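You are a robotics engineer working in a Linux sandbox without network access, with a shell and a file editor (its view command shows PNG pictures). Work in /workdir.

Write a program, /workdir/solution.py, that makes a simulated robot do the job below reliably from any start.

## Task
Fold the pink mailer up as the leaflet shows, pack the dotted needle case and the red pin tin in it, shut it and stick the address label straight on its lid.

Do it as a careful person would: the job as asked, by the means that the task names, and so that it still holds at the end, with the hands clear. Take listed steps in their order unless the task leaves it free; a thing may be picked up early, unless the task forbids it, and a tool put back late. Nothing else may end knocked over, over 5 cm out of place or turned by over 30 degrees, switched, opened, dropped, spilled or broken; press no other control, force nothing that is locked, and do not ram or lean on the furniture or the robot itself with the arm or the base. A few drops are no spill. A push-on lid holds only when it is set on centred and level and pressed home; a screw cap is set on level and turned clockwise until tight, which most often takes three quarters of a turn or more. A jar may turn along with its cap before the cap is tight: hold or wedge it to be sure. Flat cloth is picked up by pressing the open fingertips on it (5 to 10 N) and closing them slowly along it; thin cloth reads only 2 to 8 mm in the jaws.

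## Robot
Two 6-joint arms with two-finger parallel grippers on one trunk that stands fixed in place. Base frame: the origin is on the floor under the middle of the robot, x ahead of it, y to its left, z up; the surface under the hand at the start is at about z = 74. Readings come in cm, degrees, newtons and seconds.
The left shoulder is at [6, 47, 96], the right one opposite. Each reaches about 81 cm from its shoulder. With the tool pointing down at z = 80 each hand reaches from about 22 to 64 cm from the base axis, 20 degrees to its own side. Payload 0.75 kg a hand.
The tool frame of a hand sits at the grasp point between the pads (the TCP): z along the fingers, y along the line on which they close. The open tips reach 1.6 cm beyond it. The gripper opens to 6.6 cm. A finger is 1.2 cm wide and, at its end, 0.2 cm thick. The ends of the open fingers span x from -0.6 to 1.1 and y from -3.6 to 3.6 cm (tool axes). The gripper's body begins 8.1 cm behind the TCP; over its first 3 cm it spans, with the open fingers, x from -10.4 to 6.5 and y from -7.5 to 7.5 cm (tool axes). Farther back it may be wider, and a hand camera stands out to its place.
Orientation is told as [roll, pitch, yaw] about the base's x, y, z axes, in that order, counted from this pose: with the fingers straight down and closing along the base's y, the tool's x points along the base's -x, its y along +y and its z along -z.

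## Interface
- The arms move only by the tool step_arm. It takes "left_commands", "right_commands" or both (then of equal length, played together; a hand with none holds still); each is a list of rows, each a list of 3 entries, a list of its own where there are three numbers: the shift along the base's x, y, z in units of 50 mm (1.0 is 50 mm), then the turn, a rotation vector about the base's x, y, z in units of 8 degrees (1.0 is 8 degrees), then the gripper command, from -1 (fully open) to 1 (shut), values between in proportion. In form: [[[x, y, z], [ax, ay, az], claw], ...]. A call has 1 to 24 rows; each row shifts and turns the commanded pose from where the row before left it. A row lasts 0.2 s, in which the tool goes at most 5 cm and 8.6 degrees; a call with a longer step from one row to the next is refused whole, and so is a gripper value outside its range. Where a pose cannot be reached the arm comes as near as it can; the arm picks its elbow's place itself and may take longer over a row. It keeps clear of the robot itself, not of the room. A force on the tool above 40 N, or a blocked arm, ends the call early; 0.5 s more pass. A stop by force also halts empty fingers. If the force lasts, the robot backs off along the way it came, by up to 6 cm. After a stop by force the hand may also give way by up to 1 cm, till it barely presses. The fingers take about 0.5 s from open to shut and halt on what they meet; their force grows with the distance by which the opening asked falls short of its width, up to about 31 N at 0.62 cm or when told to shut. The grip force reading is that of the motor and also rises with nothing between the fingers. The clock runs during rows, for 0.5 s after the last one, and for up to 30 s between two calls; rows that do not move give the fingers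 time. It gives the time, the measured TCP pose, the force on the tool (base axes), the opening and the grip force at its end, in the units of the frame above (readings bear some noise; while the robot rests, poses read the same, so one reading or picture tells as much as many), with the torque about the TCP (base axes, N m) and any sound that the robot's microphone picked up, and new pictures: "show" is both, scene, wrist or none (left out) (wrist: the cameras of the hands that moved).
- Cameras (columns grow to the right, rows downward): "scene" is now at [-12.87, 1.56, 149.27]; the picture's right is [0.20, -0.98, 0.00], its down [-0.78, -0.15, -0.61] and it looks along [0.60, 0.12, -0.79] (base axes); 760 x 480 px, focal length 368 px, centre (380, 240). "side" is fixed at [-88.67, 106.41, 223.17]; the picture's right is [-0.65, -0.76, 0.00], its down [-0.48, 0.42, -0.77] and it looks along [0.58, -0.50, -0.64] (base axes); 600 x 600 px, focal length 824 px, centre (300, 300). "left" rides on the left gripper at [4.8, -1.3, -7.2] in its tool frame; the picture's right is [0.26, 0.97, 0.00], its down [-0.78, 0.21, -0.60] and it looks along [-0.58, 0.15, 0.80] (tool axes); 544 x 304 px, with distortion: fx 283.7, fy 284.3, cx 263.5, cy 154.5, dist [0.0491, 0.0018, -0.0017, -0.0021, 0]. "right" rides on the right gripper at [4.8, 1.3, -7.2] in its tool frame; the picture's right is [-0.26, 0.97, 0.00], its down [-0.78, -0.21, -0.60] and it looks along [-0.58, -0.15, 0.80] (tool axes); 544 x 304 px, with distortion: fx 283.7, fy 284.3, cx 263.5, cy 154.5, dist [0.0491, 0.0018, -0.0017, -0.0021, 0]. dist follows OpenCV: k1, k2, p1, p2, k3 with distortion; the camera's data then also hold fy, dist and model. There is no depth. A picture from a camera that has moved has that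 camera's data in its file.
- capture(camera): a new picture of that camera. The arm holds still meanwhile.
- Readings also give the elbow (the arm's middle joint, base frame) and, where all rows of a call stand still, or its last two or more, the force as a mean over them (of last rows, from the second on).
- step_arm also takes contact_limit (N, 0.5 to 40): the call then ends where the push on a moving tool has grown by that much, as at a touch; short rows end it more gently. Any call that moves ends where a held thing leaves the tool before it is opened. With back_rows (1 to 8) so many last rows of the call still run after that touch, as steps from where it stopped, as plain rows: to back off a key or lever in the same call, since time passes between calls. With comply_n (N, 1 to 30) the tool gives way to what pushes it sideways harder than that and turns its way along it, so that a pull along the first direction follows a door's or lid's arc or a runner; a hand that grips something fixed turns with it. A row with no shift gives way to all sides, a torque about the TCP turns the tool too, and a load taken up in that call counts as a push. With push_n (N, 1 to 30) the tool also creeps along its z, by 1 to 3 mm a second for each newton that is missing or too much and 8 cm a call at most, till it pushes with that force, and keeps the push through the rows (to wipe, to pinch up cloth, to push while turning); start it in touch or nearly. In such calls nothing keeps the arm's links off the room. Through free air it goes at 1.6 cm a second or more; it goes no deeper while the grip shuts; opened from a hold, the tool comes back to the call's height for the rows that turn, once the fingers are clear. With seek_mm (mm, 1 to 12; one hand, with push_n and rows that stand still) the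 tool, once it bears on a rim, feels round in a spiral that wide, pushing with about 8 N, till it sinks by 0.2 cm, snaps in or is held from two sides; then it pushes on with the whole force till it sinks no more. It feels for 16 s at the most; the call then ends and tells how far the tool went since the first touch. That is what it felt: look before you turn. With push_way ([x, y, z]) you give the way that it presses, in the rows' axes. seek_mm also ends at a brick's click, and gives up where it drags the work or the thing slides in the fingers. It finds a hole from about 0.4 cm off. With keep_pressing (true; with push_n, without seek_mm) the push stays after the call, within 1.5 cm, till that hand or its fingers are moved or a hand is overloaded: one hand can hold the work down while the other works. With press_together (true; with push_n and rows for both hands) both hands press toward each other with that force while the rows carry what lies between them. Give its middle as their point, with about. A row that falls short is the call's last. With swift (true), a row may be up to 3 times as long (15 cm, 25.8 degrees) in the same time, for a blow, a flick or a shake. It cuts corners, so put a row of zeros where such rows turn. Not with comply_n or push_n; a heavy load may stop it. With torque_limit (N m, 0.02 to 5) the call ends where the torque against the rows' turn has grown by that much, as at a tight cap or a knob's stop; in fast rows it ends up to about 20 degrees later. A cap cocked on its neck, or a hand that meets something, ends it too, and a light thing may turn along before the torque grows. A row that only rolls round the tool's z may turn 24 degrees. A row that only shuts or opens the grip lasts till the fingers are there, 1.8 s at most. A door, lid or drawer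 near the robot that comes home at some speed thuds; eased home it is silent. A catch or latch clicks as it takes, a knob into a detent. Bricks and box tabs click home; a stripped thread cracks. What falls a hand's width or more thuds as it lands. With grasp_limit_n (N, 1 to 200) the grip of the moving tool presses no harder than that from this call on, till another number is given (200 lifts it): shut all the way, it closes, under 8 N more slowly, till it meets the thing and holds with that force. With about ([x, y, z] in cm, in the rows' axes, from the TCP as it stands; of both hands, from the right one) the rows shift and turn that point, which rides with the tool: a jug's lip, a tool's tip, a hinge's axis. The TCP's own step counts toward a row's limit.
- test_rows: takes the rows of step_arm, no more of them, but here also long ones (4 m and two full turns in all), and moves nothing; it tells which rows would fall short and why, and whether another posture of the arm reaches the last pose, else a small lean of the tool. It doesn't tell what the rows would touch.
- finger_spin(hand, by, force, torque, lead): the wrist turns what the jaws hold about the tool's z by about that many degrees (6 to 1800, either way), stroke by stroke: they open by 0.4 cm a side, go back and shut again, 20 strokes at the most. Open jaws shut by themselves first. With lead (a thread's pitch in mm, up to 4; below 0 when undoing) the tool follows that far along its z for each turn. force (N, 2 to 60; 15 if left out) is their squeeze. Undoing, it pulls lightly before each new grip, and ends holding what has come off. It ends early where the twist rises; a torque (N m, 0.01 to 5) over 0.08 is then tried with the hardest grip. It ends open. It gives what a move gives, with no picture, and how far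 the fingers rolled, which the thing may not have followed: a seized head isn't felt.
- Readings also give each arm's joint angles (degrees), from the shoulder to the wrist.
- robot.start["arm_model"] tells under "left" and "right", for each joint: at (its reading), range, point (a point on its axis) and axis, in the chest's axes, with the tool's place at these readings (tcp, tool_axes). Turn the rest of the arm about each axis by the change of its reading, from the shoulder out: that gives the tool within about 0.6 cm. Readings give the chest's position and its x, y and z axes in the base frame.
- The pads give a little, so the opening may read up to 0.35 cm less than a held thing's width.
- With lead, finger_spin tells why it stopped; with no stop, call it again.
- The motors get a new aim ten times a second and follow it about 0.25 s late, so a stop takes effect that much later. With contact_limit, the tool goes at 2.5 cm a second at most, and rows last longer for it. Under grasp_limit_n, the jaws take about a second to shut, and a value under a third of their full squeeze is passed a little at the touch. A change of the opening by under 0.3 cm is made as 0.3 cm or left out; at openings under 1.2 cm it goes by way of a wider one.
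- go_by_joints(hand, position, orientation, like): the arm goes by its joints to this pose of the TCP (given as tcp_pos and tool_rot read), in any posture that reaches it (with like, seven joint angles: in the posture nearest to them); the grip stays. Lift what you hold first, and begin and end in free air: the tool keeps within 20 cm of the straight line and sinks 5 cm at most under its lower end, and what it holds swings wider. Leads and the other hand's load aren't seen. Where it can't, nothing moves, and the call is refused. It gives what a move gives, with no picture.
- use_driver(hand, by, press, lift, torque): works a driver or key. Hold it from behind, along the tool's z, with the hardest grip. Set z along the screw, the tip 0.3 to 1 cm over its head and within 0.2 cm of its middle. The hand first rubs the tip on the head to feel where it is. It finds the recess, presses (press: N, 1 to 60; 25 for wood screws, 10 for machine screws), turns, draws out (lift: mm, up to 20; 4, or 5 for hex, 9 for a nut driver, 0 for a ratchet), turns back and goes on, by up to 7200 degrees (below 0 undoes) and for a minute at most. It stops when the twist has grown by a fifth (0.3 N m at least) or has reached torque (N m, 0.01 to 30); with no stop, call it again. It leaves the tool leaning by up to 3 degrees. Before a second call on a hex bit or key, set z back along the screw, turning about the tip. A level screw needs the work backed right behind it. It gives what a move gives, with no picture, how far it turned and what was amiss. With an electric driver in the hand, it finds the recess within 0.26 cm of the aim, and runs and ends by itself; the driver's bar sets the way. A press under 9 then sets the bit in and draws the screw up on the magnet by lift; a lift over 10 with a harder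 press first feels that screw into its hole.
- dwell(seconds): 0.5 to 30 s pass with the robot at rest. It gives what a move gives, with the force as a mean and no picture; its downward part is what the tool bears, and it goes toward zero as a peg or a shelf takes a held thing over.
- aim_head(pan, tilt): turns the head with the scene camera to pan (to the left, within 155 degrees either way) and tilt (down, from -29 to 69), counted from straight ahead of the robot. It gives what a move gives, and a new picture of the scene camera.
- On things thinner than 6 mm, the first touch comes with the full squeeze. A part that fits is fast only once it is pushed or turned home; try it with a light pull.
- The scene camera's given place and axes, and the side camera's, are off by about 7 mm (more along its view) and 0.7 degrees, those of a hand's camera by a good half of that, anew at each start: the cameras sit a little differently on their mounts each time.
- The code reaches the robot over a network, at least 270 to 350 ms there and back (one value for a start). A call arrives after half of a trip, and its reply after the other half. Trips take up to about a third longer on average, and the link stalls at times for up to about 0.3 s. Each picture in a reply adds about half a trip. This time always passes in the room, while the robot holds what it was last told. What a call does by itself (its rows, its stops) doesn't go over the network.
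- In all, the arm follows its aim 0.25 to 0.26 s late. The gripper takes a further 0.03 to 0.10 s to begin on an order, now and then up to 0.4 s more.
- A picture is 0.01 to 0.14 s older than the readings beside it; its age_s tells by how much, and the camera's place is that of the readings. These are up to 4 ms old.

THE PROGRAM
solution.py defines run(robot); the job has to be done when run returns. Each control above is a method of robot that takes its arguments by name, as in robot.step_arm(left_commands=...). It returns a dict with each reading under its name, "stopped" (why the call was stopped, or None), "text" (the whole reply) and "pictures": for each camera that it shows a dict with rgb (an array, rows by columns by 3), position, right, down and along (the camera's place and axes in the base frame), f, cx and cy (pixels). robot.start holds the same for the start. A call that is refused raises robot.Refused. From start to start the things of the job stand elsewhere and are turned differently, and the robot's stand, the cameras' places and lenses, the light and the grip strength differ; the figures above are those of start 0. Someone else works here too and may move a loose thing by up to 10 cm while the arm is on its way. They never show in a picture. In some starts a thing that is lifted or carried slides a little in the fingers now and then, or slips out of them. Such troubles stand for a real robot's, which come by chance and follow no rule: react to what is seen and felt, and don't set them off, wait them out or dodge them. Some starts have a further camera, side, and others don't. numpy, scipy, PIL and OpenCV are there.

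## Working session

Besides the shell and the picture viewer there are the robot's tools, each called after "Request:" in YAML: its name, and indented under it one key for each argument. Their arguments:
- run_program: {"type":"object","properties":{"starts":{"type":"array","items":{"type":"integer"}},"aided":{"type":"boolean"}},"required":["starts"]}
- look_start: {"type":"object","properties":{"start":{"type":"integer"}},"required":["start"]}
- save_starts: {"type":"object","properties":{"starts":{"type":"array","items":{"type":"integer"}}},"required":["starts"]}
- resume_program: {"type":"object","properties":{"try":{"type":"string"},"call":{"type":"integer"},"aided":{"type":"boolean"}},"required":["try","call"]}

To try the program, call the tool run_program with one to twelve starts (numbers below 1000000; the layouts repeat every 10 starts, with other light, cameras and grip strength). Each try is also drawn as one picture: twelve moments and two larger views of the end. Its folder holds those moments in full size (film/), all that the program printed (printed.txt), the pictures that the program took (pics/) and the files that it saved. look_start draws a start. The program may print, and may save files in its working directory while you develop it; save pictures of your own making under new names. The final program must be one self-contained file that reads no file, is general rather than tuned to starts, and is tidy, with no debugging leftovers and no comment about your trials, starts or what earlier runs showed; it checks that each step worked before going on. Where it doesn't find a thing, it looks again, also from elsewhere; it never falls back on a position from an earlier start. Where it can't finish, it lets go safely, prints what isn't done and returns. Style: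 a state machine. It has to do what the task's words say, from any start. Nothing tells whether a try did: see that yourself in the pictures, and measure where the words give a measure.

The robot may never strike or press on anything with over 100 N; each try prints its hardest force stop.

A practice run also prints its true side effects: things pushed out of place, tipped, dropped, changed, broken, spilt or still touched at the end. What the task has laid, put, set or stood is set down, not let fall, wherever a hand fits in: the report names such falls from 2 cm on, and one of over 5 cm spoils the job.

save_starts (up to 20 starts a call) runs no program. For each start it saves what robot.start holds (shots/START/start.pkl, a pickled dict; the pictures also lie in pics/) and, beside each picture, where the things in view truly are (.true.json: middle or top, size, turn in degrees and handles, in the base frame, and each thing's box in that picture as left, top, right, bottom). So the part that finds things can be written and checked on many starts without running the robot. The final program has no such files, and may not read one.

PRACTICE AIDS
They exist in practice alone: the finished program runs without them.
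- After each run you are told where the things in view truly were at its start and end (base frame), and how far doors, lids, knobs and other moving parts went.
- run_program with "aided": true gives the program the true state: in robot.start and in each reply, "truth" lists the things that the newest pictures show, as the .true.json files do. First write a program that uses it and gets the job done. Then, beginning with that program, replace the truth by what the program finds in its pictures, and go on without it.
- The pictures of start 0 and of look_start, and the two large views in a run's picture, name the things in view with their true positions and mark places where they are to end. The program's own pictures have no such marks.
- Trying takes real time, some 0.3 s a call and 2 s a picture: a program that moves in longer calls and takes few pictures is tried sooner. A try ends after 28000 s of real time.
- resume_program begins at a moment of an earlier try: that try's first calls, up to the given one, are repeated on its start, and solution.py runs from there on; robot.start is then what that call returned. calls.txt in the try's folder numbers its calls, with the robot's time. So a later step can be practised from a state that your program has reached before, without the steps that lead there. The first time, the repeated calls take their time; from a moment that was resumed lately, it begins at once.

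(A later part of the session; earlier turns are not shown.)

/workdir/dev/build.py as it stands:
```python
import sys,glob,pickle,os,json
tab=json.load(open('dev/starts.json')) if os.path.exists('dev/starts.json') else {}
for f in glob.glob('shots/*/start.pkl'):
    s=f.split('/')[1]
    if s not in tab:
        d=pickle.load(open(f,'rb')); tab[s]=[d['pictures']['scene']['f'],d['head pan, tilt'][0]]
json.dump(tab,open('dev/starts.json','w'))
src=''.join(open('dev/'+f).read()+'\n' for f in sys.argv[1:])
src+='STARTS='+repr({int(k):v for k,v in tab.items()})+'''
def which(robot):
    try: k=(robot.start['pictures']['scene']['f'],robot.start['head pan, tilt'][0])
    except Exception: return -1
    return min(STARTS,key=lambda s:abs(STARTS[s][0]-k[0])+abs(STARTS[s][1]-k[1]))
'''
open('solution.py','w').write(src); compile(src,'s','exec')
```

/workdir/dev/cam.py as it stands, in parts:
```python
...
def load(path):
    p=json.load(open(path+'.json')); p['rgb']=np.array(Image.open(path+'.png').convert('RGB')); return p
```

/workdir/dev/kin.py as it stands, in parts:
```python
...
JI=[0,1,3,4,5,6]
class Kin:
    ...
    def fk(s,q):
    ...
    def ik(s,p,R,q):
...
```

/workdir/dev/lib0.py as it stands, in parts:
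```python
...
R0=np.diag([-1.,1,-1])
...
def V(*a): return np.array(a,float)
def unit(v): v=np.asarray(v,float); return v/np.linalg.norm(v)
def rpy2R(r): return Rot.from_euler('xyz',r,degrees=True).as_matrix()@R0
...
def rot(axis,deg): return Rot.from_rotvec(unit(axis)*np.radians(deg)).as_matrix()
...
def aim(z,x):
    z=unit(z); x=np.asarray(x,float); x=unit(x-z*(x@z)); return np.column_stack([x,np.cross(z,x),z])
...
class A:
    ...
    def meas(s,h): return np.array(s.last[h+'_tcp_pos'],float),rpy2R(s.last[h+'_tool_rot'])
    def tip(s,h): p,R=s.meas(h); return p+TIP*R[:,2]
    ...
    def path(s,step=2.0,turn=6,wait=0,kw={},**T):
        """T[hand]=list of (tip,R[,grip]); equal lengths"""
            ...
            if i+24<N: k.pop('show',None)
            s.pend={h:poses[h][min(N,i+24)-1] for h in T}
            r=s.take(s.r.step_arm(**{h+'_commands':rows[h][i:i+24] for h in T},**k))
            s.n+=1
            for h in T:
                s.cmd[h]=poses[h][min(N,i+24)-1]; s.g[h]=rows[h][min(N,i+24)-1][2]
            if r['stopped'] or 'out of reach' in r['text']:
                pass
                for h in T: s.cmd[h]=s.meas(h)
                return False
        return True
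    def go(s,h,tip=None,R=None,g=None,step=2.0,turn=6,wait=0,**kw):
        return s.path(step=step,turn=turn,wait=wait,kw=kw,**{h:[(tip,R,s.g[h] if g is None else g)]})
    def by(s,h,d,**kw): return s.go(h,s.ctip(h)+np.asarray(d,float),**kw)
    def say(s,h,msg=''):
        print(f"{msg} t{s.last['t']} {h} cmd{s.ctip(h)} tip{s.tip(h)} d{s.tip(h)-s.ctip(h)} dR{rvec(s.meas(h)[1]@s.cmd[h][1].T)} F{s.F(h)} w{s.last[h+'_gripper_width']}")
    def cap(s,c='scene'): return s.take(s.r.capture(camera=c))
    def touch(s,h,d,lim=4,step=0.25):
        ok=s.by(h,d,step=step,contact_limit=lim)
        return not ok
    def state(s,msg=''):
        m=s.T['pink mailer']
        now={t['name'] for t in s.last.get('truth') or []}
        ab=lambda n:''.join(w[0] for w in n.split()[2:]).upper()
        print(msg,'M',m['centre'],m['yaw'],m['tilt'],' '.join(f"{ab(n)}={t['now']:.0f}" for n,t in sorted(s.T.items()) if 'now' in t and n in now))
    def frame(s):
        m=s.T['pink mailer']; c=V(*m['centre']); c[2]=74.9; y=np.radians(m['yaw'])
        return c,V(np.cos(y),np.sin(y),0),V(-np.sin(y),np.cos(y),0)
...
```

```bash
cd /workdir; cat dev/kin.py dev/cam.py dev/bundle.py dev/mont.py dev/show.sh; ls start0 start0/pics; ls shots/0 shots/0/pics
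```

```text
import numpy as np
from scipy.spatial.transform import Rotation as Rot
JI=[0,1,3,4,5,6]
class Kin:
    def __init__(s,m,chest=(0,0,96.)):
        s.at=np.array(m['at'])[JI]; s.rng=np.array(m['range'])[JI]
        s.P=np.array(m['point'])[JI]+chest; A=np.array(m['axis'])[JI]; s.A=A/np.linalg.norm(A,axis=1)[:,None]
        s.tcp=np.array(m['tcp'])+chest; U,_,Vt=np.linalg.svd(np.array(m['tool_axes']).T); s.R=U@Vt
    def fk(s,q):
        R=np.eye(3); t=np.zeros(3); P=[];A=[]
        for p,a,d in zip(s.P,s.A,np.radians(np.asarray(q)-s.at)):
            P.append(R@p+t); A.append(R@a)
            Q=Rot.from_rotvec(a*d).as_matrix()
            t=t+R@(p-Q@p); R=R@Q
        p=R@s.tcp+t; P=np.array(P); A=np.array(A)
        J=np.vstack([np.cross(A,p-P).T*np.pi/180,A.T])
        return p,R@s.R,J,P
    def ik(s,p,R,q):
        q=np.array(q,float)
        for i in range(60):
            p1,R1,J,_=s.fk(q)
            e=np.r_[p-p1,np.degrees(Rot.from_matrix(R@R1.T).as_rotvec())]
            if np.abs(e).max()<1e-3: break
            d=np.linalg.solve(J.T@J+1e-4*np.eye(6),J.T@e)
            q=np.clip(q+d*min(1,15/np.abs(d).max()),s.rng[:,0],s.rng[:,1])
        return q,np.abs(e).max()
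import numpy as np, cv2, json
from PIL import Image
from scipy.spatial.transform import Rotation as Rot
class Cam:
    def __init__(s,p):
        s.rgb=p['rgb']; s.pos=np.array(p['position'],float)
        U,_,Vt=np.linalg.svd(np.array([p['right'],p['down'],p['along']],float)); s.R=U@Vt
        s.f=np.array([p['f'],p.get('fy',p['f'])]); s.c=np.array([p['cx'],p['cy']],float); s.dist=np.array(p.get('dist',[0,0,0,0,0]),float)
    def project(s,P):
        Q=(np.asarray(P,float)-s.pos)@s.R.T
        z=np.maximum(Q[...,2],1e-3); x=Q[...,0]/z; y=Q[...,1]/z
        k1,k2,p1,p2,k3=s.dist; r2=np.minimum(x*x+y*y,4); k=1+r2*(k1+r2*(k2+r2*k3))
        return np.stack([x*k+2*p1*x*y+p2*(r2+2*x*x),y*k+p1*(r2+2*y*y)+2*p2*x*y],-1)*s.f+s.c
    def rays(s,uv):
        uv=np.asarray(uv,float); K=np.array([[s.f[0],0,s.c[0]],[0,s.f[1],s.c[1]],[0,0,1]])
        n=cv2.undistortPoints(uv.reshape(-1,1,2),K,s.dist).reshape(uv.shape)
        return np.concatenate([n,np.ones(n.shape[:-1]+(1,))],-1)@s.R
    def on_plane(s,uv,z):
        d=s.rays(uv); return s.pos+d*((z-s.pos[2])/d[...,2])[...,None]
    def sample(s,P,img=None):
        uv=s.project(P).astype(np.float32)
        return cv2.remap(s.rgb if img is None else img,uv[...,0],uv[...,1],cv2.INTER_CUBIC)
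def load(path):
    p=json.load(open(path+'.json')); p['rgb']=np.array(Image.open(path+'.png').convert('RGB')); return p
import sys; sys.path.insert(0,'dev')
from cam import *
from scipy.optimize import least_squares
from scipy.ndimage import map_coordinates, gaussian_filter
import pickle
half=np.array([(1.1,-10.6),(7.9,-10.6),(8.0,-10.5),(10.1,-10.5),(12.5,-9.1),(12.5,-5.5),(8.3,-5.5),(8.3,-5.15),(13.85,-5.15),(13.85,-4.75),(19.75,-4.75),(19.75,-1.0),(20.0,-1.0),(20.0,1.0),(19.75,1.0),(19.75,4.75),(13.85,4.75),(13.85,5.15),(8.3,5.15),(8.3,5.5),(12.5,5.5),(12.5,9.1),(10.1,10.5),(8.0,10.5),(7.5,10.8),(9.3,11.7),(10.7,13.2),(11.5,14.8),(11.5,18.4),(7.3,20.0),(7.3,20.5),(6.4,20.5),(6.4,23.3),(5.9,24.7),(4.4,25.3),(0,25.3)])
def edges(H):
    A=H[:-1];B=H[1:]; m=np.array([-1,1])
    return np.vstack([A,B*m]),np.vstack([B,A*m])
def samples(H):
    A,B=edges(H); idx=[];fr=[]
    for i,(a,b) in enumerate(zip(A,B)):
        L=np.linalg.norm(b-a)
        if L<1.0: continue
        if abs(abs(a[1])-5.5)<.3 and abs(abs(b[1])-5.5)<.3 and abs(a[1])>5.25: continue
        n=max(2,int(L/0.4))
        for f in np.linspace(0.3/L,1-0.3/L,n):
            p=a+(b-a)*f
            if abs(abs(p[1])-5.15)<.1 and abs(p[0])<12.8: continue
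            idx.append(i);fr.append(f)
    return np.array(idx),np.array(fr)
IDX,FR=samples(half)
def pts(H):
    A,B=edges(H); d=B[IDX]-A[IDX]; n=np.stack([d[:,1],-d[:,0]],1); n/=np.linalg.norm(n,axis=1)[:,None]
    return A[IDX]+d*FR[:,None],n
def lift(p,z=0.0): return np.c_[p,np.full(len(p),z)]
def posed(cam,x):
    import copy
    c=copy.copy(cam); c.pos=cam.pos+x[:3]; c.R=cam.R@Rot.from_rotvec(np.radians(x[3:])).as_matrix().T; return c
def measure(cam,H,rng):
    p,n=pts(H); P=lift(p); uv=cam.project(P); nn=cam.project(lift(p+0.05*n))-uv
    tt=cam.project(lift(p+0.05*np.c_[-n[:,1],n[:,0]]))-uv; tt/=np.linalg.norm(tt,axis=1)[:,None]
    N=np.c_[tt[:,1],-tt[:,0]]; N*=np.sign((N*nn).sum(1))[:,None]
    s=np.arange(-rng,rng+.01,0.5); Q=uv[:,None]+N[:,None]*s[None,:,None]
    h,w=cam.pk.shape
    ok=((Q[...,0]>1)&(Q[...,0]<w-2)&(Q[...,1]>1)&(Q[...,1]<h-2)).all(1)&((P-cam.pos)@cam.R[2]>3)
    v=map_coordinates(cam.pk,[Q[...,1],Q[...,0]],order=1); g=-(v[:,2:]-v[:,:-2]); k=g.argmax(1); gm=g.max(1)
    kk=np.clip(k,1,g.shape[1]-2); r=np.arange(len(k)); a,b,c=g[r,kk-1],g[r,kk],g[r,kk+1]
    off=s[1:-1][kk]+0.5*np.clip(0.5*(a-c)/(a-2*b+c-1e-9),-1,1)
    E=uv+N*off[:,None]; O=E+N*4
    dark=map_coordinates(cam.gray,[O[:,1],O[:,0]],order=1)
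    ok&=(gm>6)&(k==kk)&(dark>cam.dk)
    return ok,E,N
def prep(path,c,yaw):
    p=load(path); cam=Cam(p); y=np.radians(yaw); M=np.array([[np.cos(y),np.sin(y),0],[-np.sin(y),np.cos(y),0],[0,0,1]])
    cam.pos=M@(cam.pos-c); cam.R=cam.R@M.T; f=cam.rgb.astype(float)
    cam.pk=gaussian_filter(f[...,0]-f[...,1],0.8); cam.gray=gaussian_filter(f[...,1],1.0); cam.dk=0.3*np.median(f[...,1][cam.pk>40]) if 'scene' not in path else 0
    return cam
def fitcam(cam,H):
    # coarse: shift search on the rectified mask
    S=4; U,Vv=np.meshgrid(np.arange(-26,26,1/S),np.arange(-17,31,1/S)); P=np.stack([U,Vv,0*U],-1)
    pk=cam.sample(P,cam.pk.astype(np.float32)); gr=cam.sample(P,cam.gray.astype(np.float32))
    sc=np.where(pk>25,1.,np.where(gr>max(cam.dk,1),-1,0)).astype(np.float32)
    full=np.vstack([H,(H*[-1,1])[::-1]]); T=-np.ones((int(42*S),int(46*S)),np.float32); cv2.fillPoly(T,[((full+[23,14])*S).astype(np.int32)],1)
    r=cv2.matchTemplate(sc,T,cv2.TM_CCORR); j,i=np.unravel_index(r.argmax(),r.shape)
    x=np.array([-(i/S-3),-(j/S-3),0,0,0,0.])
    for rng in (14,10,6,4,3):
        ok,E,N=measure(posed(cam,x),H,rng if cam.dk else min(rng,5)); P=lift(pts(H)[0])[ok]
        f=lambda x:np.r_[((posed(cam,x).project(P)-E[ok])*N[ok]).sum(1),x*0.1]
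        s=least_squares(f,x,loss='cauchy',f_scale=rng/6); x=s.x
    return x,ok.sum(),np.median(np.abs(s.fun))
if __name__=='__main__':
    import glob
    cams=[];X=[];names=[]
    for run,c,yaw in (('006_start2',[34.0,1.7,75.1],-86),('006_start7',[34.7,1.0,75.1],-94.8)):
        for f in sorted(glob.glob(f'runs/{run}/pics/*.png')):
            if 'side' in f or '000_' in f or ('scene' in f and '002' not in f): continue
            cam=prep(f[:-4],np.array(c),yaw); x,n,e=fitcam(cam,half); print(f[5:],x.round(2),n,round(e,2))
            if n>60 and e<1.2: cams.append(cam);X.append(x);names.append(f)
    H=half.copy();X=np.array(X)
    for it in range(3):
        M=[measure(posed(c,x),H,4) for c,x in zip(cams,X)]
        def f(z):
            Hh=z[:H.size].reshape(-1,2); P=lift(pts(Hh)[0]); r=[((Hh-half)*2).ravel()]
            for c,x,(ok,E,N) in zip(cams,z[H.size:].reshape(-1,6),M): r.append(((posed(c,x).project(P[ok])-E[ok])*N[ok]).sum(1))
            return np.concatenate(r)
        s=least_squares(f,np.r_[H.ravel(),X.ravel()],loss='soft_l1',f_scale=0.5,max_nfev=8); H=s.x[:H.size].reshape(-1,2); X=s.x[H.size:].reshape(-1,6); print(np.median(np.abs(s.fun)))
    print(H.round(2).tolist()); pickle.dump((names,X,H),open('tmp/bundle.pkl','wb'))
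    S=36;U,Vv=np.meshgrid(np.arange(-1,21,1/S),np.arange(26,-11.5,-1/S)); acc=[]
    for c,x in zip(cams,X):
        if not c.dk: continue
        for sg in (1,-1):
            cc=posed(c,x); P=np.stack([U*sg,Vv,0*U],-1); im=cc.sample(P).astype(np.float16); g=cc.sample(P,cv2.erode(cv2.blur(c.gray.astype(np.float32),(9,9)),np.ones((9,9))))
            im*=150/np.float16(c.dk/0.3); im[g<c.dk*0.8]=np.nan; acc.append(im)
    out=np.concatenate([np.nanmedian(np.array([a[i:i+100] for a in acc],np.float32),0) for i in range(0,len(U),100)]); out=np.nan_to_num(out).clip(0,255).astype(np.uint8).copy()
    for p in H: cv2.circle(out,(int((p[0]+1)*S),int((26-p[1])*S)),2,(0,255,0),-1)
    for k in range(-11,27): cv2.putText(out,str(k),(0,int((26-k)*S)+4),0,0.4,(255,255,0)); cv2.line(out,(25,int((26-k)*S)),(36,int((26-k)*S)),(255,255,0))
    for k in range(0,21): cv2.putText(out,str(k),(int((k+1)*S)-6,12),0,0.4,(255,255,0)); cv2.line(out,(int((k+1)*S),14),(int((k+1)*S),24),(255,255,0))
    Image.fromarray(out).save('tmp/a.png')
import sys,glob,os
from PIL import Image, ImageDraw
# usage: mont.py cols gamma [crop=l,t,r,b] [scale=s] files...
cols=int(sys.argv[1]); g=float(sys.argv[2]); crop=None; sc=1; fs=[]
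for a in sys.argv[3:]:
    if a.startswith('crop='): crop=tuple(map(int,a[5:].split(',')))
    elif a.startswith('scale='): sc=float(a[6:])
    else: fs.append((a,crop,sc))
ims=[]
for f,crop,sc in fs:
    im=Image.open(f).convert('RGB')
    if crop: im=im.crop(crop)
    if 'left' in f or 'right' in f: im=im.rotate(180)
    im=im.resize((int(im.width*sc),int(im.height*sc)),Image.LANCZOS).point(lambda v:int(255*(v/255)**g))
    ImageDraw.Draw(im).text((2,2),f.replace('runs/','').replace('pics/','').replace('.png',''),fill='yellow'); ims.append(im)
w=max(i.width for i in ims);h=max(i.height for i in ims)
W=Image.new('RGB',(w*cols,h*((len(ims)+cols-1)//cols)))
for i,im in enumerate(ims): W.paste(im,(w*(i%cols),h*(i//cols)))
W.save('tmp/a.png'); print(W.size)
#!/bin/bash
for d in "$@"; do echo "== $d"; grep -v "stopped in row" $d/out.txt | sed 's/ dR\[[^]]*\]//; s/ [A-Z]*=-\?0\b//g; s/cmd\[[^]]*\] //' | tr '\n' '~' | sed 's/~ M/ M/g' | tr '~' '\n'; done
start0:
pics

start0/pics:
000_left.json
000_left.png
000_right.json
000_right.png
000_scene.json
000_scene.png
000_side.json
000_side.png
shots/0:
pics
start.pkl

shots/0/pics:
000_left.json
000_left.png
000_left.true.json
000_right.json
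000_right.png
000_right.true.json
000_scene.json
000_scene.png
000_scene.true.json
000_side.json
000_side.png
000_side.true.json
```

View /workdir/start0/pics/000_scene.png

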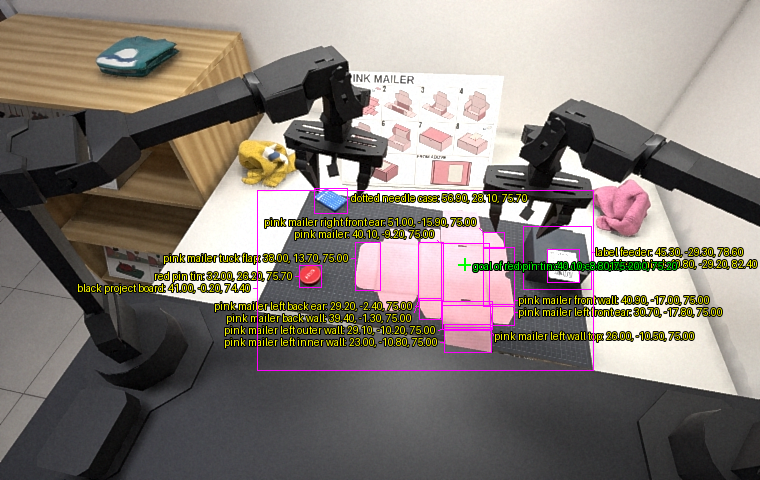

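```bash
cd /workdir; cat shots/0/pics/000_scene.true.json | python3 -c "
import json,sys
d=json.load(sys.stdin)
for t in (d if isinstance(d,list) else d.get('things',d)): print(t)
"; ls runs/009_start27 runs/009_start27/pics; bash dev/show.sh runs/009_start27 runs/009_start37
```

```text
{'name': 'pink mailer', 'centre': [40.1, -9.2, 75.0], 'size': [16.6, 10.3, 0.3], 'yaw': 5.0, 'tilt': 0, 'foot_top_z': [74.9, 75.2], 'box': [441, 243, 489, 305]}
{'name': 'dotted needle case', 'centre': [56.9, 28.1, 75.7], 'size': [8.0, 5.2, 1.6], 'yaw': 62.0, 'tilt': 0, 'foot_top_z': [74.9, 76.5], 'box': [314, 188, 347, 213]}
{'name': 'pink mailer inside', 'top': [40.1, -8.8, 75.2], 'size': [12.2, 7.6], 'yaw': 5.0}
{'name': 'red pin tin', 'centre': [32.0, 26.2, 75.7], 'size': [5.0, 5.0, 1.6], 'yaw': -23.0, 'tilt': 0, 'foot_top_z': [74.9, 76.5], 'box': [299, 265, 321, 287]}
{'name': 'address label', 'centre': [40.8, -29.2, 82.4], 'size': [6.0, 7.5, 0.0], 'yaw': -91.0, 'tilt': 0, 'foot_top_z': [82.4, 82.5], 'box': [547, 249, 579, 282]}
{'name': 'pink mailer left front ear', 'centre': [30.7, -17.8, 75.0], 'handles': [[28.9, -17.6, 75.0]], 'moves': 'turns', 'axis': [-0.09, 1.0, 0.0], 'pivot': [32.9, -17.9, 75.0], 'now': -0.0, 'shut_open': [90.0, 0.0], 'box': [490, 304, 514, 325]}
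{'name': 'pink mailer left outer wall', 'centre': [29.1, -10.2, 75.0], 'moves': 'turns', 'axis': [-0.09, 1.0, 0.0], 'pivot': [31.8, -9.9, 75.0], 'now': -0.0, 'shut_open': [90.0, 0.0], 'box': [442, 301, 492, 329]}
{'name': 'pink mailer left wall top', 'centre': [26.0, -10.5, 75.0], 'moves': 'turns', 'axis': [-0.09, 1.0, 0.0], 'pivot': [26.4, -10.5, 75.0], 'now': -0.0, 'shut_open': [90.0, 0.0], 'box': [444, 324, 490, 330]}
{'name': 'pink mailer front wall', 'centre': [40.9, -17.0, 75.0], 'moves': 'turns', 'axis': [-1.0, -0.09, 0.0], 'pivot': [40.6, -14.3, 75.0], 'now': 0.0, 'shut_open': [90.0, 0.0], 'box': [483, 247, 514, 306]}
{'name': 'pink mailer left inner wall', 'centre': [23.0, -10.8, 75.0], 'handles': [[21.1, -11.0, 75.0]], 'moves': 'turns', 'axis': [-0.09, 1.0, 0.0], 'pivot': [25.7, -10.5, 75.0], 'now': -0.0, 'shut_open': [90.0, 0.0], 'box': [444, 327, 491, 352]}
{'name': 'pink mailer left back ear', 'centre': [29.2, -2.4, 75.0], 'handles': [[27.6, -2.9, 75.0]], 'moves': 'turns', 'axis': [-0.09, 1.0, 0.0], 'pivot': [31.4, -2.0, 75.0], 'now': 0.0, 'shut_open': [90.0, 0.0], 'box': [419, 298, 441, 319]}
{'name': 'pink mailer back wall', 'centre': [39.4, -1.3, 75.0], 'moves': 'turns', 'axis': [1.0, 0.09, 0.0], 'pivot': [39.7, -4.0, 75.0], 'now': -0.0, 'shut_open': [90.0, 0.0], 'box': [418, 242, 443, 300]}
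{'name': 'label feeder', 'centre': [45.3, -29.3, 78.6], 'size': [12.0, 11.8, 7.5], 'yaw': -91.0, 'tilt': 0, 'foot_top_z': [74.9, 82.4], 'box': [523, 226, 591, 289]}
{'name': 'pink mailer tuck flap', 'centre': [38.0, 13.7, 75.0], 'handles': [[37.8, 15.3, 75.0]], 'moves': 'turns', 'axis': [1.0, 0.09, 0.0], 'pivot': [38.2, 11.3, 75.0], 'now': -0.0, 'shut_open': [90.0, 0.0], 'box': [355, 242, 380, 290]}
{'name': 'black project board', 'centre': [41.0, -0.2, 74.4], 'size': [72.0, 37.0, 0.9], 'yaw': -91.0, 'tilt': 0, 'foot_top_z': [74.0, 74.9], 'box': [257, 190, 593, 370]}
{'name': 'pink mailer right front ear', 'centre': [51.0, -15.9, 75.0], 'handles': [[52.7, -15.4, 75.0]], 'moves': 'turns', 'axis': [0.09, -1.0, 0.0], 'pivot': [48.8, -16.4, 75.0], 'now': -0.0, 'shut_open': [90.0, 0.0], 'box': [483, 232, 504, 248]}
runs/009_start27:
calls.txt
film
film.png
log.pkl
out.txt
pics
printed.txt
solution.py

runs/009_start27/pics:
000_left.json
000_left.png
000_right.json
000_right.png
000_scene.json
000_scene.png
000_side.json
000_side.png
012_right.json
012_right.png
018_right.json
018_right.png
024_right.json
024_right.png
025_scene.json
025_scene.png
== runs/009_start27
variant 2
 t7.2 left tip[34.66  3.07 75.05] d[ 0.07 -0.18  0.97] F[-2.4  4.9  9.7] w0.0
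 t10.0 left tip[36.43  5.26 75.12] d[-1.16 -1.99  1.04] F[-2.6 -5.1  8.3] w0.0 M [34.8, 1.1, 75.0] -95.0 0
 t11.1 left tip[36.66  5.5  75.1 ] d[-0.94 -1.74  1.43] F[-2.  -3.5  9.1] w0.0 M [34.8, 1.1, 75.0] -95.0 0
 t16.3 right tip[ 30.4  -16.55  75.71] d[0. 0. 0.] F[0.9 0.7 4. ] w6.57
A [ 30.12 -19.76  75.02]
pre t17.6 right tip[ 30.42 -16.53  75.7 ] d[0.02 0.01 0.49] F[-1.2 -3.1 16.6] w6.59 M [34.8, 1.2, 75.0] -95.0 0
shut t24.1 right tip[ 30.39 -16.83  75.35] d[-0.01 -0.29  0.15] F[-1.  -1.6  2.8] w0.0 M [35.2, 2.6, 75.0] -97.0 0
0 t25.8 right tip[ 30.18 -16.97  75.34] d[-0.22 -0.42 -0.56] F[ 0.4  0.9 -2.2] w0.0 M [35.2, 2.6, 75.0] -97.0 0
1 t27.5 right tip[ 30.04 -16.96  76.03] d[-0.36 -0.46 -0.57] F[ 0.7  0.6 -2.8] w0.0 M [35.2, 2.6, 75.0] -97.0 0
2 t29.1 right tip[ 29.9  -16.9   76.74] d[-0.52 -0.5  -0.57] F[ 0.5  0.1 -1.4] w0.0 M [35.2, 2.6, 75.0] -97.0 0
3 t31.1 right tip[ 30.   -16.79  77.35] d[-0.42 -0.54 -0.66] F[ 0.5 -0.3 -1.9] w0.0 M [35.2, 2.6, 75.0] -97.0 0
4 t32.8 right tip[ 30.01 -16.64  77.98] d[-0.44 -0.59 -0.73] F[-0.1 -0.4 -1.4] w0.0 M [35.2, 2.6, 75.0] -97.0 0
5 t34.5 right tip[ 30.11 -16.37  78.66] d[-0.35 -0.57 -0.75] F[ 0.   0.1 -2.2] w0.0 M [35.2, 2.6, 75.0] -97.0 0
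6 t36.1 right tip[ 30.15 -16.08  79.47] d[-0.34 -0.58 -0.64] F[ 0.3  0.2 -2.1] w0.0 M [35.2, 2.6, 75.0] -97.0 0
real 163.0476450920105
== runs/009_start37
variant 3
 t7.7 left tip[34.94  3.08 75.06] d[ 0.06 -0.13  1.  ] F[-2.1  4.   7.4] w0.0
 t10.6 left tip[36.23  5.1  75.09] d[-1.64 -2.11  1.03] F[-3.6 -5.1  7.7] w0.0 M [34.8, 1.2, 75.0] -95.0 0
 t11.7 left tip[36.41  5.25 75.06] d[-1.47 -1.96  1.4 ] F[-2.8 -3.1  7.7] w0.0 M [34.8, 1.2, 75.0] -95.0 0
 t17.3 right tip[ 30.32 -19.41  75.44] d[0. 0. 0.] F[-2.8 -4.4  7.6] w0.0
A [ 30.32 -19.41  75.44]
pre t18.6 right tip[ 30.34 -19.39  75.44] d[0.02 0.02 0.4 ] F[ -6.8 -10.   18. ] w0.0 M [34.8, 1.2, 75.0] -95.0 0
0 t20.3 right tip[ 30.34 -19.37  75.42] d[-0.05 -0.76  0.37] F[-12.9 -23.   29.7] w0.0 M [34.8, 1.2, 75.0] -95.0 0
   ! stops so far: 1, the hardest at 46 N
1 t21.6 right tip[ 30.35 -19.36  75.45] d[0. 0. 0.] F[-2.  -2.4  5.2] w0.0 M [34.8, 1.2, 75.0] -95.0 0
   ! stops so far: 1, the hardest at 46 N
2 t23.3 right tip[ 30.35 -19.35  75.43] d[-0.07 -0.79 -0.02] F[ -7.4 -13.6  16.5] w0.0 M [34.8, 1.2, 75.0] -95.0 0
   ! stops so far: 1, the hardest at 46 N
0 t25.6 right tip[ 29.98 -18.78  75.63] d[-0.44 -0.22 -0.52] F[ 0.5  0.3 -3.1] w0.0 M [34.8, 1.2, 75.0] -95.0 0
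   ! stops so far: 1, the hardest at 46 N
1 t27.3 right tip[ 30.16 -18.69  76.41] d[-0.27 -0.17 -0.44] F[-0.2  0.2 -2.2] w0.0 M [34.8, 1.2, 75.0] -95.0 0
   ! stops so far: 1, the hardest at 46 N
2 t29.0 right tip[ 30.15 -18.62  76.98] d[-0.29 -0.21 -0.57] F[ 0.3 -1.5 -1.8] w0.0 M [34.8, 1.2, 75.0] -95.0 0
   ! stops so far: 1, the hardest at 46 N
3 t31.3 right tip[ 30.16 -18.46  77.65] d[-0.29 -0.2  -0.6 ] F[-0.4  0.4 -1.6] w0.0 M [34.8, 1.2, 75.0] -95.0 0
   ! stops so far: 1, the hardest at 46 N
4 t33.0 right tip[ 30.1  -18.38  78.29] d[-0.36 -0.31 -0.66] F[-0.4 -0.7 -1.8] w0.0 M [34.8, 1.2, 75.0] -95.0 0
   ! stops so far: 1, the hardest at 46 N
5 t34.7 right tip[ 30.18 -18.09  78.98] d[-0.3  -0.28 -0.67] F[-0.7  0.5 -2.3] w0.0 M [34.8, 1.2, 75.0] -95.0 0
   ! stops so far: 1, the hardest at 46 N
6 t36.4 right tip[ 30.19 -17.89  79.63] d[-0.32 -0.37 -0.72] F[ 0.  -0.7 -1.4] w0.0 M [34.8, 1.2, 75.0] -95.0 0
real 159.9920892715454
```

```bash
cd /workdir; cat > tmp/fit1.py <<'E'
import sys,pickle,glob; sys.path.insert(0,'dev')
from kin import *
exec(open('dev/lib0.py').read().split('LOG=[]')[0])
for run in ['runs/009_start27','runs/006_start7']:
    L=pickle.load(open(run+'/log.pkl','rb')); m=L[0]['arm_model']
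    for h in ['right','left']:
        K=Kin(m[h]); print(run,h); n=0
        for r in L[1:]:
            if 't' not in r or not r['cmd'] or h not in r['cmd']: continue
            q=np.array(r[h+'_joint angles'])[JI]; q,_=K.ik(np.array(r[h+'_tcp_pos']),rpy2R(r[h+'_tool_rot']),q)
            qc,_=K.ik(*r['cmd'][h],q); J=K.fk(q)[2]
            tau=J[:3].T@np.array(r[h+'_force'])*180/np.pi/100+J[3:].T@np.array(r[h+'_wrist_torque'])
            print(r['t'],'S' if r['stopped'] else ' ',(q-qc).round(2),tau.round(2),r[h+'_force']); n+=1
            if n>11: break
E
python3 tmp/fit1.py; python3 -c "
import pickle
L=pickle.load(open('/workdir/runs/009_start27/log.pkl','rb'))
for r in L:
    if r.get('stopped'): print(r['text'][:600]); break
"
```

```text
runs/009_start27 right
3.1   [-0.16 -0.77  0.26  0.34  0.9  -0.06] [ 0.08  0.01 -0.78  0.06 -0.45 -0.01] [1.9, 1.9, 0.3]
13.5   [-0.   -1.8   1.4  -0.02  0.17  0.14] [-0.02 -0.61 -0.74  0.04 -0.2  -0.02] [0.9, 0.9, 1.2]
16.3 S [ 0.03 -4.86  1.38 -1.96  3.24  2.34] [-0.11 -1.71 -1.28  0.07 -0.28  0.02] [0.9, 0.7, 4.0]
17.6   [ 0.04 -0.87  0.19 -0.37  0.33  0.6 ] [-0.35 -5.16 -1.47 -0.11  0.68  0.  ] [-1.2, -3.1, 16.6]
24.1   [-0.26 -0.43  0.33 -0.23  0.32  0.59] [-0.04 -0.64  0.32 -0.05  0.36 -0.03] [-1.0, -1.6, 2.8]
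25.8   [-0.25  0.64  0.4   0.32 -0.18 -0.24] [ 0.07  0.57 -0.05  0.04 -0.2   0.02] [0.4, 0.9, -2.2]
27.5   [-0.08  0.56  0.54  0.08 -0.07  0.25] [-0.09  0.81  0.1  -0.01 -0.2   0.02] [0.7, 0.6, -2.8]
29.1   [ 0.06  0.44  0.67 -0.08  0.13  0.35] [-0.11  0.4   0.06 -0.06 -0.12 -0.03] [0.5, 0.1, -1.4]
31.1   [-0.14  0.63  0.58  0.13  0.14 -0.03] [-0.23  0.65  0.31 -0.06 -0.06  0.01] [0.5, -0.3, -1.9]
32.8   [-0.11  0.61  0.8   0.04 -0.16  0.23] [-0.11  0.52  0.39 -0.02  0.01  0.03] [-0.1, -0.4, -1.4]
34.5   [-0.22  0.77  0.53  0.06  0.14 -0.05] [ 0.    0.78  0.42 -0.02 -0.02  0.01] [0.0, 0.1, -2.2]
36.1   [-0.26  0.54  0.61  0.12  0.18  0.08] [-0.04  0.71  0.3  -0.04 -0.07 -0.01] [0.3, 0.2, -2.1]
runs/009_start27 left
3.1   [ 0.16 -0.98  0.85  0.08 -0.45  0.05] [ 0.01 -0.5  -0.36  0.08  0.05  0.01] [0.3, -0.3, 1.0]
6.0 S [ 0.16 -3.66  1.66 -3.45  0.66  4.97] [ 0.48 -1.18 -0.93  0.31  0.08  0.06] [-0.2, -1.6, 1.9]
7.2   [-0.03 -1.22  0.3   0.03  0.35 -0.2 ] [-0.25 -3.82 -0.52  0.12  0.82 -0.01] [-2.4, 4.9, 9.7]
10.0   [ 2.34 -0.59 -0.82  1.09  0.4   0.03] [ 2.57 -4.49 -2.82  1.05  0.96  0.09] [-2.6, -5.1, 8.3]
11.1   [ 1.91 -1.21 -0.52  0.78  0.64 -0.16] [ 1.93 -4.67 -2.69  0.91  0.94  0.06] [-2.0, -3.5, 9.1]
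runs/006_start7 right
1.9   [-0.21  0.56 -0.7   0.31  0.42 -0.38] [ 0.18  0.05 -0.61  0.08 -0.37  0.01] [1.5, 1.7, 0.3]
3.4   [-0.22  0.39 -0.48  0.39  0.31 -0.41] [-0.05 -0.06 -0.69 -0.08 -0.37 -0.04] [1.9, 0.9, 0.6]
30.8   [-0.29 -1.08  1.21 -0.27 -0.55  0.06] [0.42 0.16 0.57 0.02 0.29 0.  ] [-1.9, -0.8, -0.2]
32.7   [-0.02 -1.01  1.66 -0.39 -0.8   0.11] [ 0.45  0.26  0.88 -0.12  0.7  -0.05] [-2.6, -2.9, -0.1]
34.2   [-0.02  0.95 -0.01 -0.42  0.09  0.68] [-0.73  0.05 -1.29 -0.1  -1.08  0.02] [3.8, 3.9, -1.4]
36.6   [-0.06  0.97  0.18 -0.13  0.06  0.55] [-0.36  0.77 -0.47 -0.13 -0.69  0.01] [3.0, 2.1, -2.0]
38.1   [-0.05 -0.78  1.34  0.15 -0.11  0.17] [ 0.29  0.02  0.75 -0.02  0.58  0.01] [-2.3, -1.7, 0.5]
42.3   [-0.63  1.31 -0.81  0.91  1.96 -0.55] [-0.24 -0.25 -0.99  0.1  -0.53  0.01] [2.1, 2.1, 0.0]
46.4   [-0.04  0.47  0.71 -0.22 -0.4   0.15] [ 0.02  0.17 -0.8   0.08 -0.51  0.01] [1.8, 2.7, -0.9]
50.0   [ 0.37 -0.55  0.85 -1.    0.05  0.52] [-0.05 -0.05  0.71  0.    0.54  0.01] [-1.6, -2.5, 0.5]
53.3   [ 0.24  0.22 -0.55  0.2   0.44  0.2 ] [ 0.22  0.04 -0.88  0.16 -0.64  0.02] [2.1, 2.3, 0.1]
runs/006_start7 left
1.9   [ 0.03  0.38 -0.7   0.03  0.54  0.22] [-0.04 -0.19 -1.16 -0.03 -0.59  0.  ] [2.8, -1.7, 1.2]
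3.4   [ 0.11  0.23 -0.52  0.03  0.51  0.2 ] [ 0.02 -0.09 -0.76 -0.05 -0.38 -0.03] [1.9, -1.2, 0.8]
5.7   [-0.   -1.21  1.56 -0.4  -0.91  0.14] [ 0.45  0.14  0.98 -0.05  0.62 -0.02] [-2.9, 2.1, 0.1]
7.8   [ 0.18 -0.84  1.42 -0.54 -0.87  0.12] [ 0.34  0.21  1.02 -0.15  0.84 -0.01] [-2.9, 3.7, 0.1]
9.4   [-0.09  1.06 -0.1  -0.28  0.05  0.34] [-0.19 -0.04 -1.11  0.09 -0.86 -0.04] [2.5, -3.7, -1.0]
11.7   [-0.15  0.92  0.03 -0.17  0.35  0.37] [-0.13 -0.08 -1.02  0.1  -0.7  -0.01] [2.9, -2.6, -0.3]
13.2   [-0.12 -0.84  1.57 -0.03 -0.19  0.02] [ 0.23  0.49  1.07 -0.12  0.65 -0.01] [-2.3, 1.9, -0.3]
17.4   [-0.66  1.23 -0.59  1.26  1.78 -0.98] [ 0.18  0.14 -0.89  0.16 -0.52 -0.02] [1.8, -3.1, -0.9]
21.9   [-0.03  0.43  0.76  0.12 -0.44 -0.05] [-0.16 -0.02 -0.7   0.02 -0.46 -0.03] [1.6, -1.7, -0.5]
25.2   [ 0.35 -0.43  0.58 -1.29  0.56  0.78] [0.09 0.08 0.93 0.02 0.65 0.02] [-2.2, 2.8, 0.3]
28.6   [-0.3   0.03 -0.36  0.4   0.2  -0.4 ] [-0.06 -0.24 -0.95 -0.02 -0.52 -0.01] [2.1, -1.1, 0.9]
t: 6.0
left_tcp_pos: [34.67, 4.16, 76.39]
left_tool_rot: [-34.8, 0.4, -4.1]
left_force: [-0.2, -1.6, 1.9]
left_wrist_torque: [-0.04, 0.03, 0.06]
left_gripper_width: 0.0
left_gripper_force: 26.1
left_joint angles: [46.8, 39.2, 0.0, 100.0, 59.8, 29.4, -7.9]
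left_elbow: [22.2, 29.77, 115.48]
right_tcp_pos: [31.61, -25.31, 96.93]
right_tool_rot: [-0.1, 0.5, -0.2]
right_force: [0.3, -0.6, -0.9]
right_wrist_torque: [0.03, -0.07, 0.0]
right_gripper_width: 6.59
right_gripper_force: 0.0
right_joint angles: [40.1, -1.5, 0.0, 109.4, 0.3, 72.5, 40.1]
right_elbow: [10.02, -43.7, 126.1]
left joints allow a 
```

```bash
cd /workdir; python3 -c "
import pickle
L=pickle.load(open('/workdir/runs/009_start27/log.pkl','rb'))
for r in L:
    if r.get('stopped'): print(repr(r['stopped'])); print(r['text'][580:]); print([k for k in r]); break
print(L[0]['arm_model']['right'])
"; cat runs/009_start27/calls.txt | cut -c1-200 | head -8; cat runs/009_start27/printed.txt | head
```

```text
"stopped in row 10 (left hand): the force on the tool changed by as much as was asked; the commanded pose now lies on the row's line, as far along as the tool got"
left joints allow a turn about the tool's z of: [160.0, -180.0]
chest position: [-0.0, -0.0, 96.0]
chest axes: [[1.0, 0.0, 0.0], [0.0, 1.0, 0.0], [0.0, 0.0, 1.0]]
head pan, tilt: [-0.9, 49.8]
stopped in row 10 (left hand): the force on the tool changed by as much as was asked; the commanded pose now lies on the row's line, as far along as the tool got
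['stopped', 'text', 't', 'left_tcp_pos', 'left_tool_rot', 'left_force', 'left_wrist_torque', 'left_gripper_width', 'left_gripper_force', 'left_joint angles', 'left_elbow', 'right_tcp_pos', 'right_tool_rot', 'right_force', 'right_wrist_torque', 'right_gripper_width', 'right_gripper_force', 'right_joint angles', 'right_elbow', "left joints allow a turn about the tool's z of", 'chest position', 'chest axes', 'head pan, tilt', 'stopped in row 10 (left hand)', 'truth', 'pictures', 'real', 'cmd']
{'at': [61.82, 26.51, 0.0, 48.37, 0.03, 106.08, 61.41], 'range': [[-175.0, 175.0], [-104.0, 70.0], [0.0, 0.0], [2.0, 178.0], [-175.0, 175.0], [-105.0, 126.0], [-175.0, 175.0]], 'point': [[6.0, -47.0, -4.81], [6.0, -47.0, 0.0], [6.0, -47.0, 0.0], [14.84, -30.5, 24.19], [23.96, -13.48, 29.4], [28.52, -4.97, 32.01], [28.43, -5.12, 21.54]], 'axis': [[0.0, 0.0, 1.0], [-0.8815, 0.4722, 0.0], [0.0, 0.0, 0.0], [-0.8815, 0.4722, 0.0], [0.4559, 0.851, 0.2608], [-0.8816, 0.4721, 0.0006], [-0.0084, -0.0145, -0.9999]], 'slides': [False, False, False, False, False, False, False], 'tcp': [28.36, -5.26, 12.04], 'tool_axes': [[-0.9999, -0.0065, 0.0077], [-0.0067, 0.9999, -0.0144], [-0.0076, -0.0145, -0.9999]]}
1 3.1 s step_arm
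2 6.0 s step_arm
3 7.2 s step_arm
4 10.0 s step_arm
5 11.1 s step_arm
6 13.5 s step_arm
7 16.3 s step_arm
8 17.6 s step_arm
```

```bash
cd /workdir; python3 - <<'E'
s=open('dev/lib0.py').read()
s=s.replace("""                pass
                for h in T: s.cmd[h]=s.meas(h)
""","""                import re
                m=re.search(r'in row (\\d+)',r['stopped'] or '')
                for h in T:
                    if m and "row's line" in r['stopped']:
                        j=i+int(m.group(1))-1; p1,R1=poses[h][j]; d=np.array(rows[h][j][0])
                        if np.linalg.norm(d)>1e-9: d=unit(d); p1=p1+d*((s.meas(h)[0]-p1)@d)
                        s.cmd[h]=(p1,R1)
                    else: s.cmd[h]=s.meas(h)
""")
open('dev/lib0.py','w').write(s)
E
cat > dev/e7.py <<'E'
def main(a):
    var=which(a.r)//10; print('variant',var)
    c,u,v=a.frame()
    def st(m='',h='right'): a.say(h,m); a.state()
    if var==5:
        Rl=aim(-Z,-v); hold=c-2*u
        a.path(left=[(hold+8*Z,Rl,-1),(hold+2*Z,Rl)],right=[(V(32,-25,95),R0,-1)]*2,step=3)
        a.touch('left',-4*Z); st('touch','left')
        for k in range(3): a.by('left',-0.25*Z,wait=1); st('dn','left')
        for k in range(2): a.by('left',V(-1,2,0),step=0.4); st('drag','left')
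        a.go('left',None,rot(Z,20)@Rl,turn=2); st('turn','left')
        for k in range(2): a.by('left',V(1,-2,0),step=0.15,push_n=8); st('drag',"left")
        return
    n=-u; e=c+20.8*u-2.5*v
    tilt={2:40,3:20}.get(var,15)
    Rr=aim(unit(-Z+n*np.tan(np.radians(tilt))),-v); g=1 if var==3 else -1
    y=Rr[:,1]*np.sign(Rr[:,1]@n); off=3.3*y*(g<0)
    Rl=aim(-Z,-v); hold=c-2*u+(0 if var!=4 else 10*Z)
    a.path(left=[(hold+8*Z,Rl,1),(hold+2*Z,Rl)],right=[(e+off+12*Z,Rr,g),(e+off+2*Z,Rr)],step=3)
    if var!=4:
        a.touch('left',-4*Z); a.by('left',-0.6*Z,wait=1); a.say('left')
    a.touch('right',-4*Z); st('touch'); print('A',a.tip('right')-off)
    for k in range(3):
        a.by('right',0.8*n,step=0.08,push_n=2,push_way=[0,0,-1]); st('slide')
    for k in range(5):
        if var in (0,2,3): a.by('right',0.9*Z,step=0.15,push_n=2,push_way=n.tolist())
        else: a.by('right',0.9*Z+0.4*n,step=0.15)
        st('rise')
    a.cap('right'); a.cap()
E
python3 dev/build.py lib0.py e7.py
```

```text
(no output)
```

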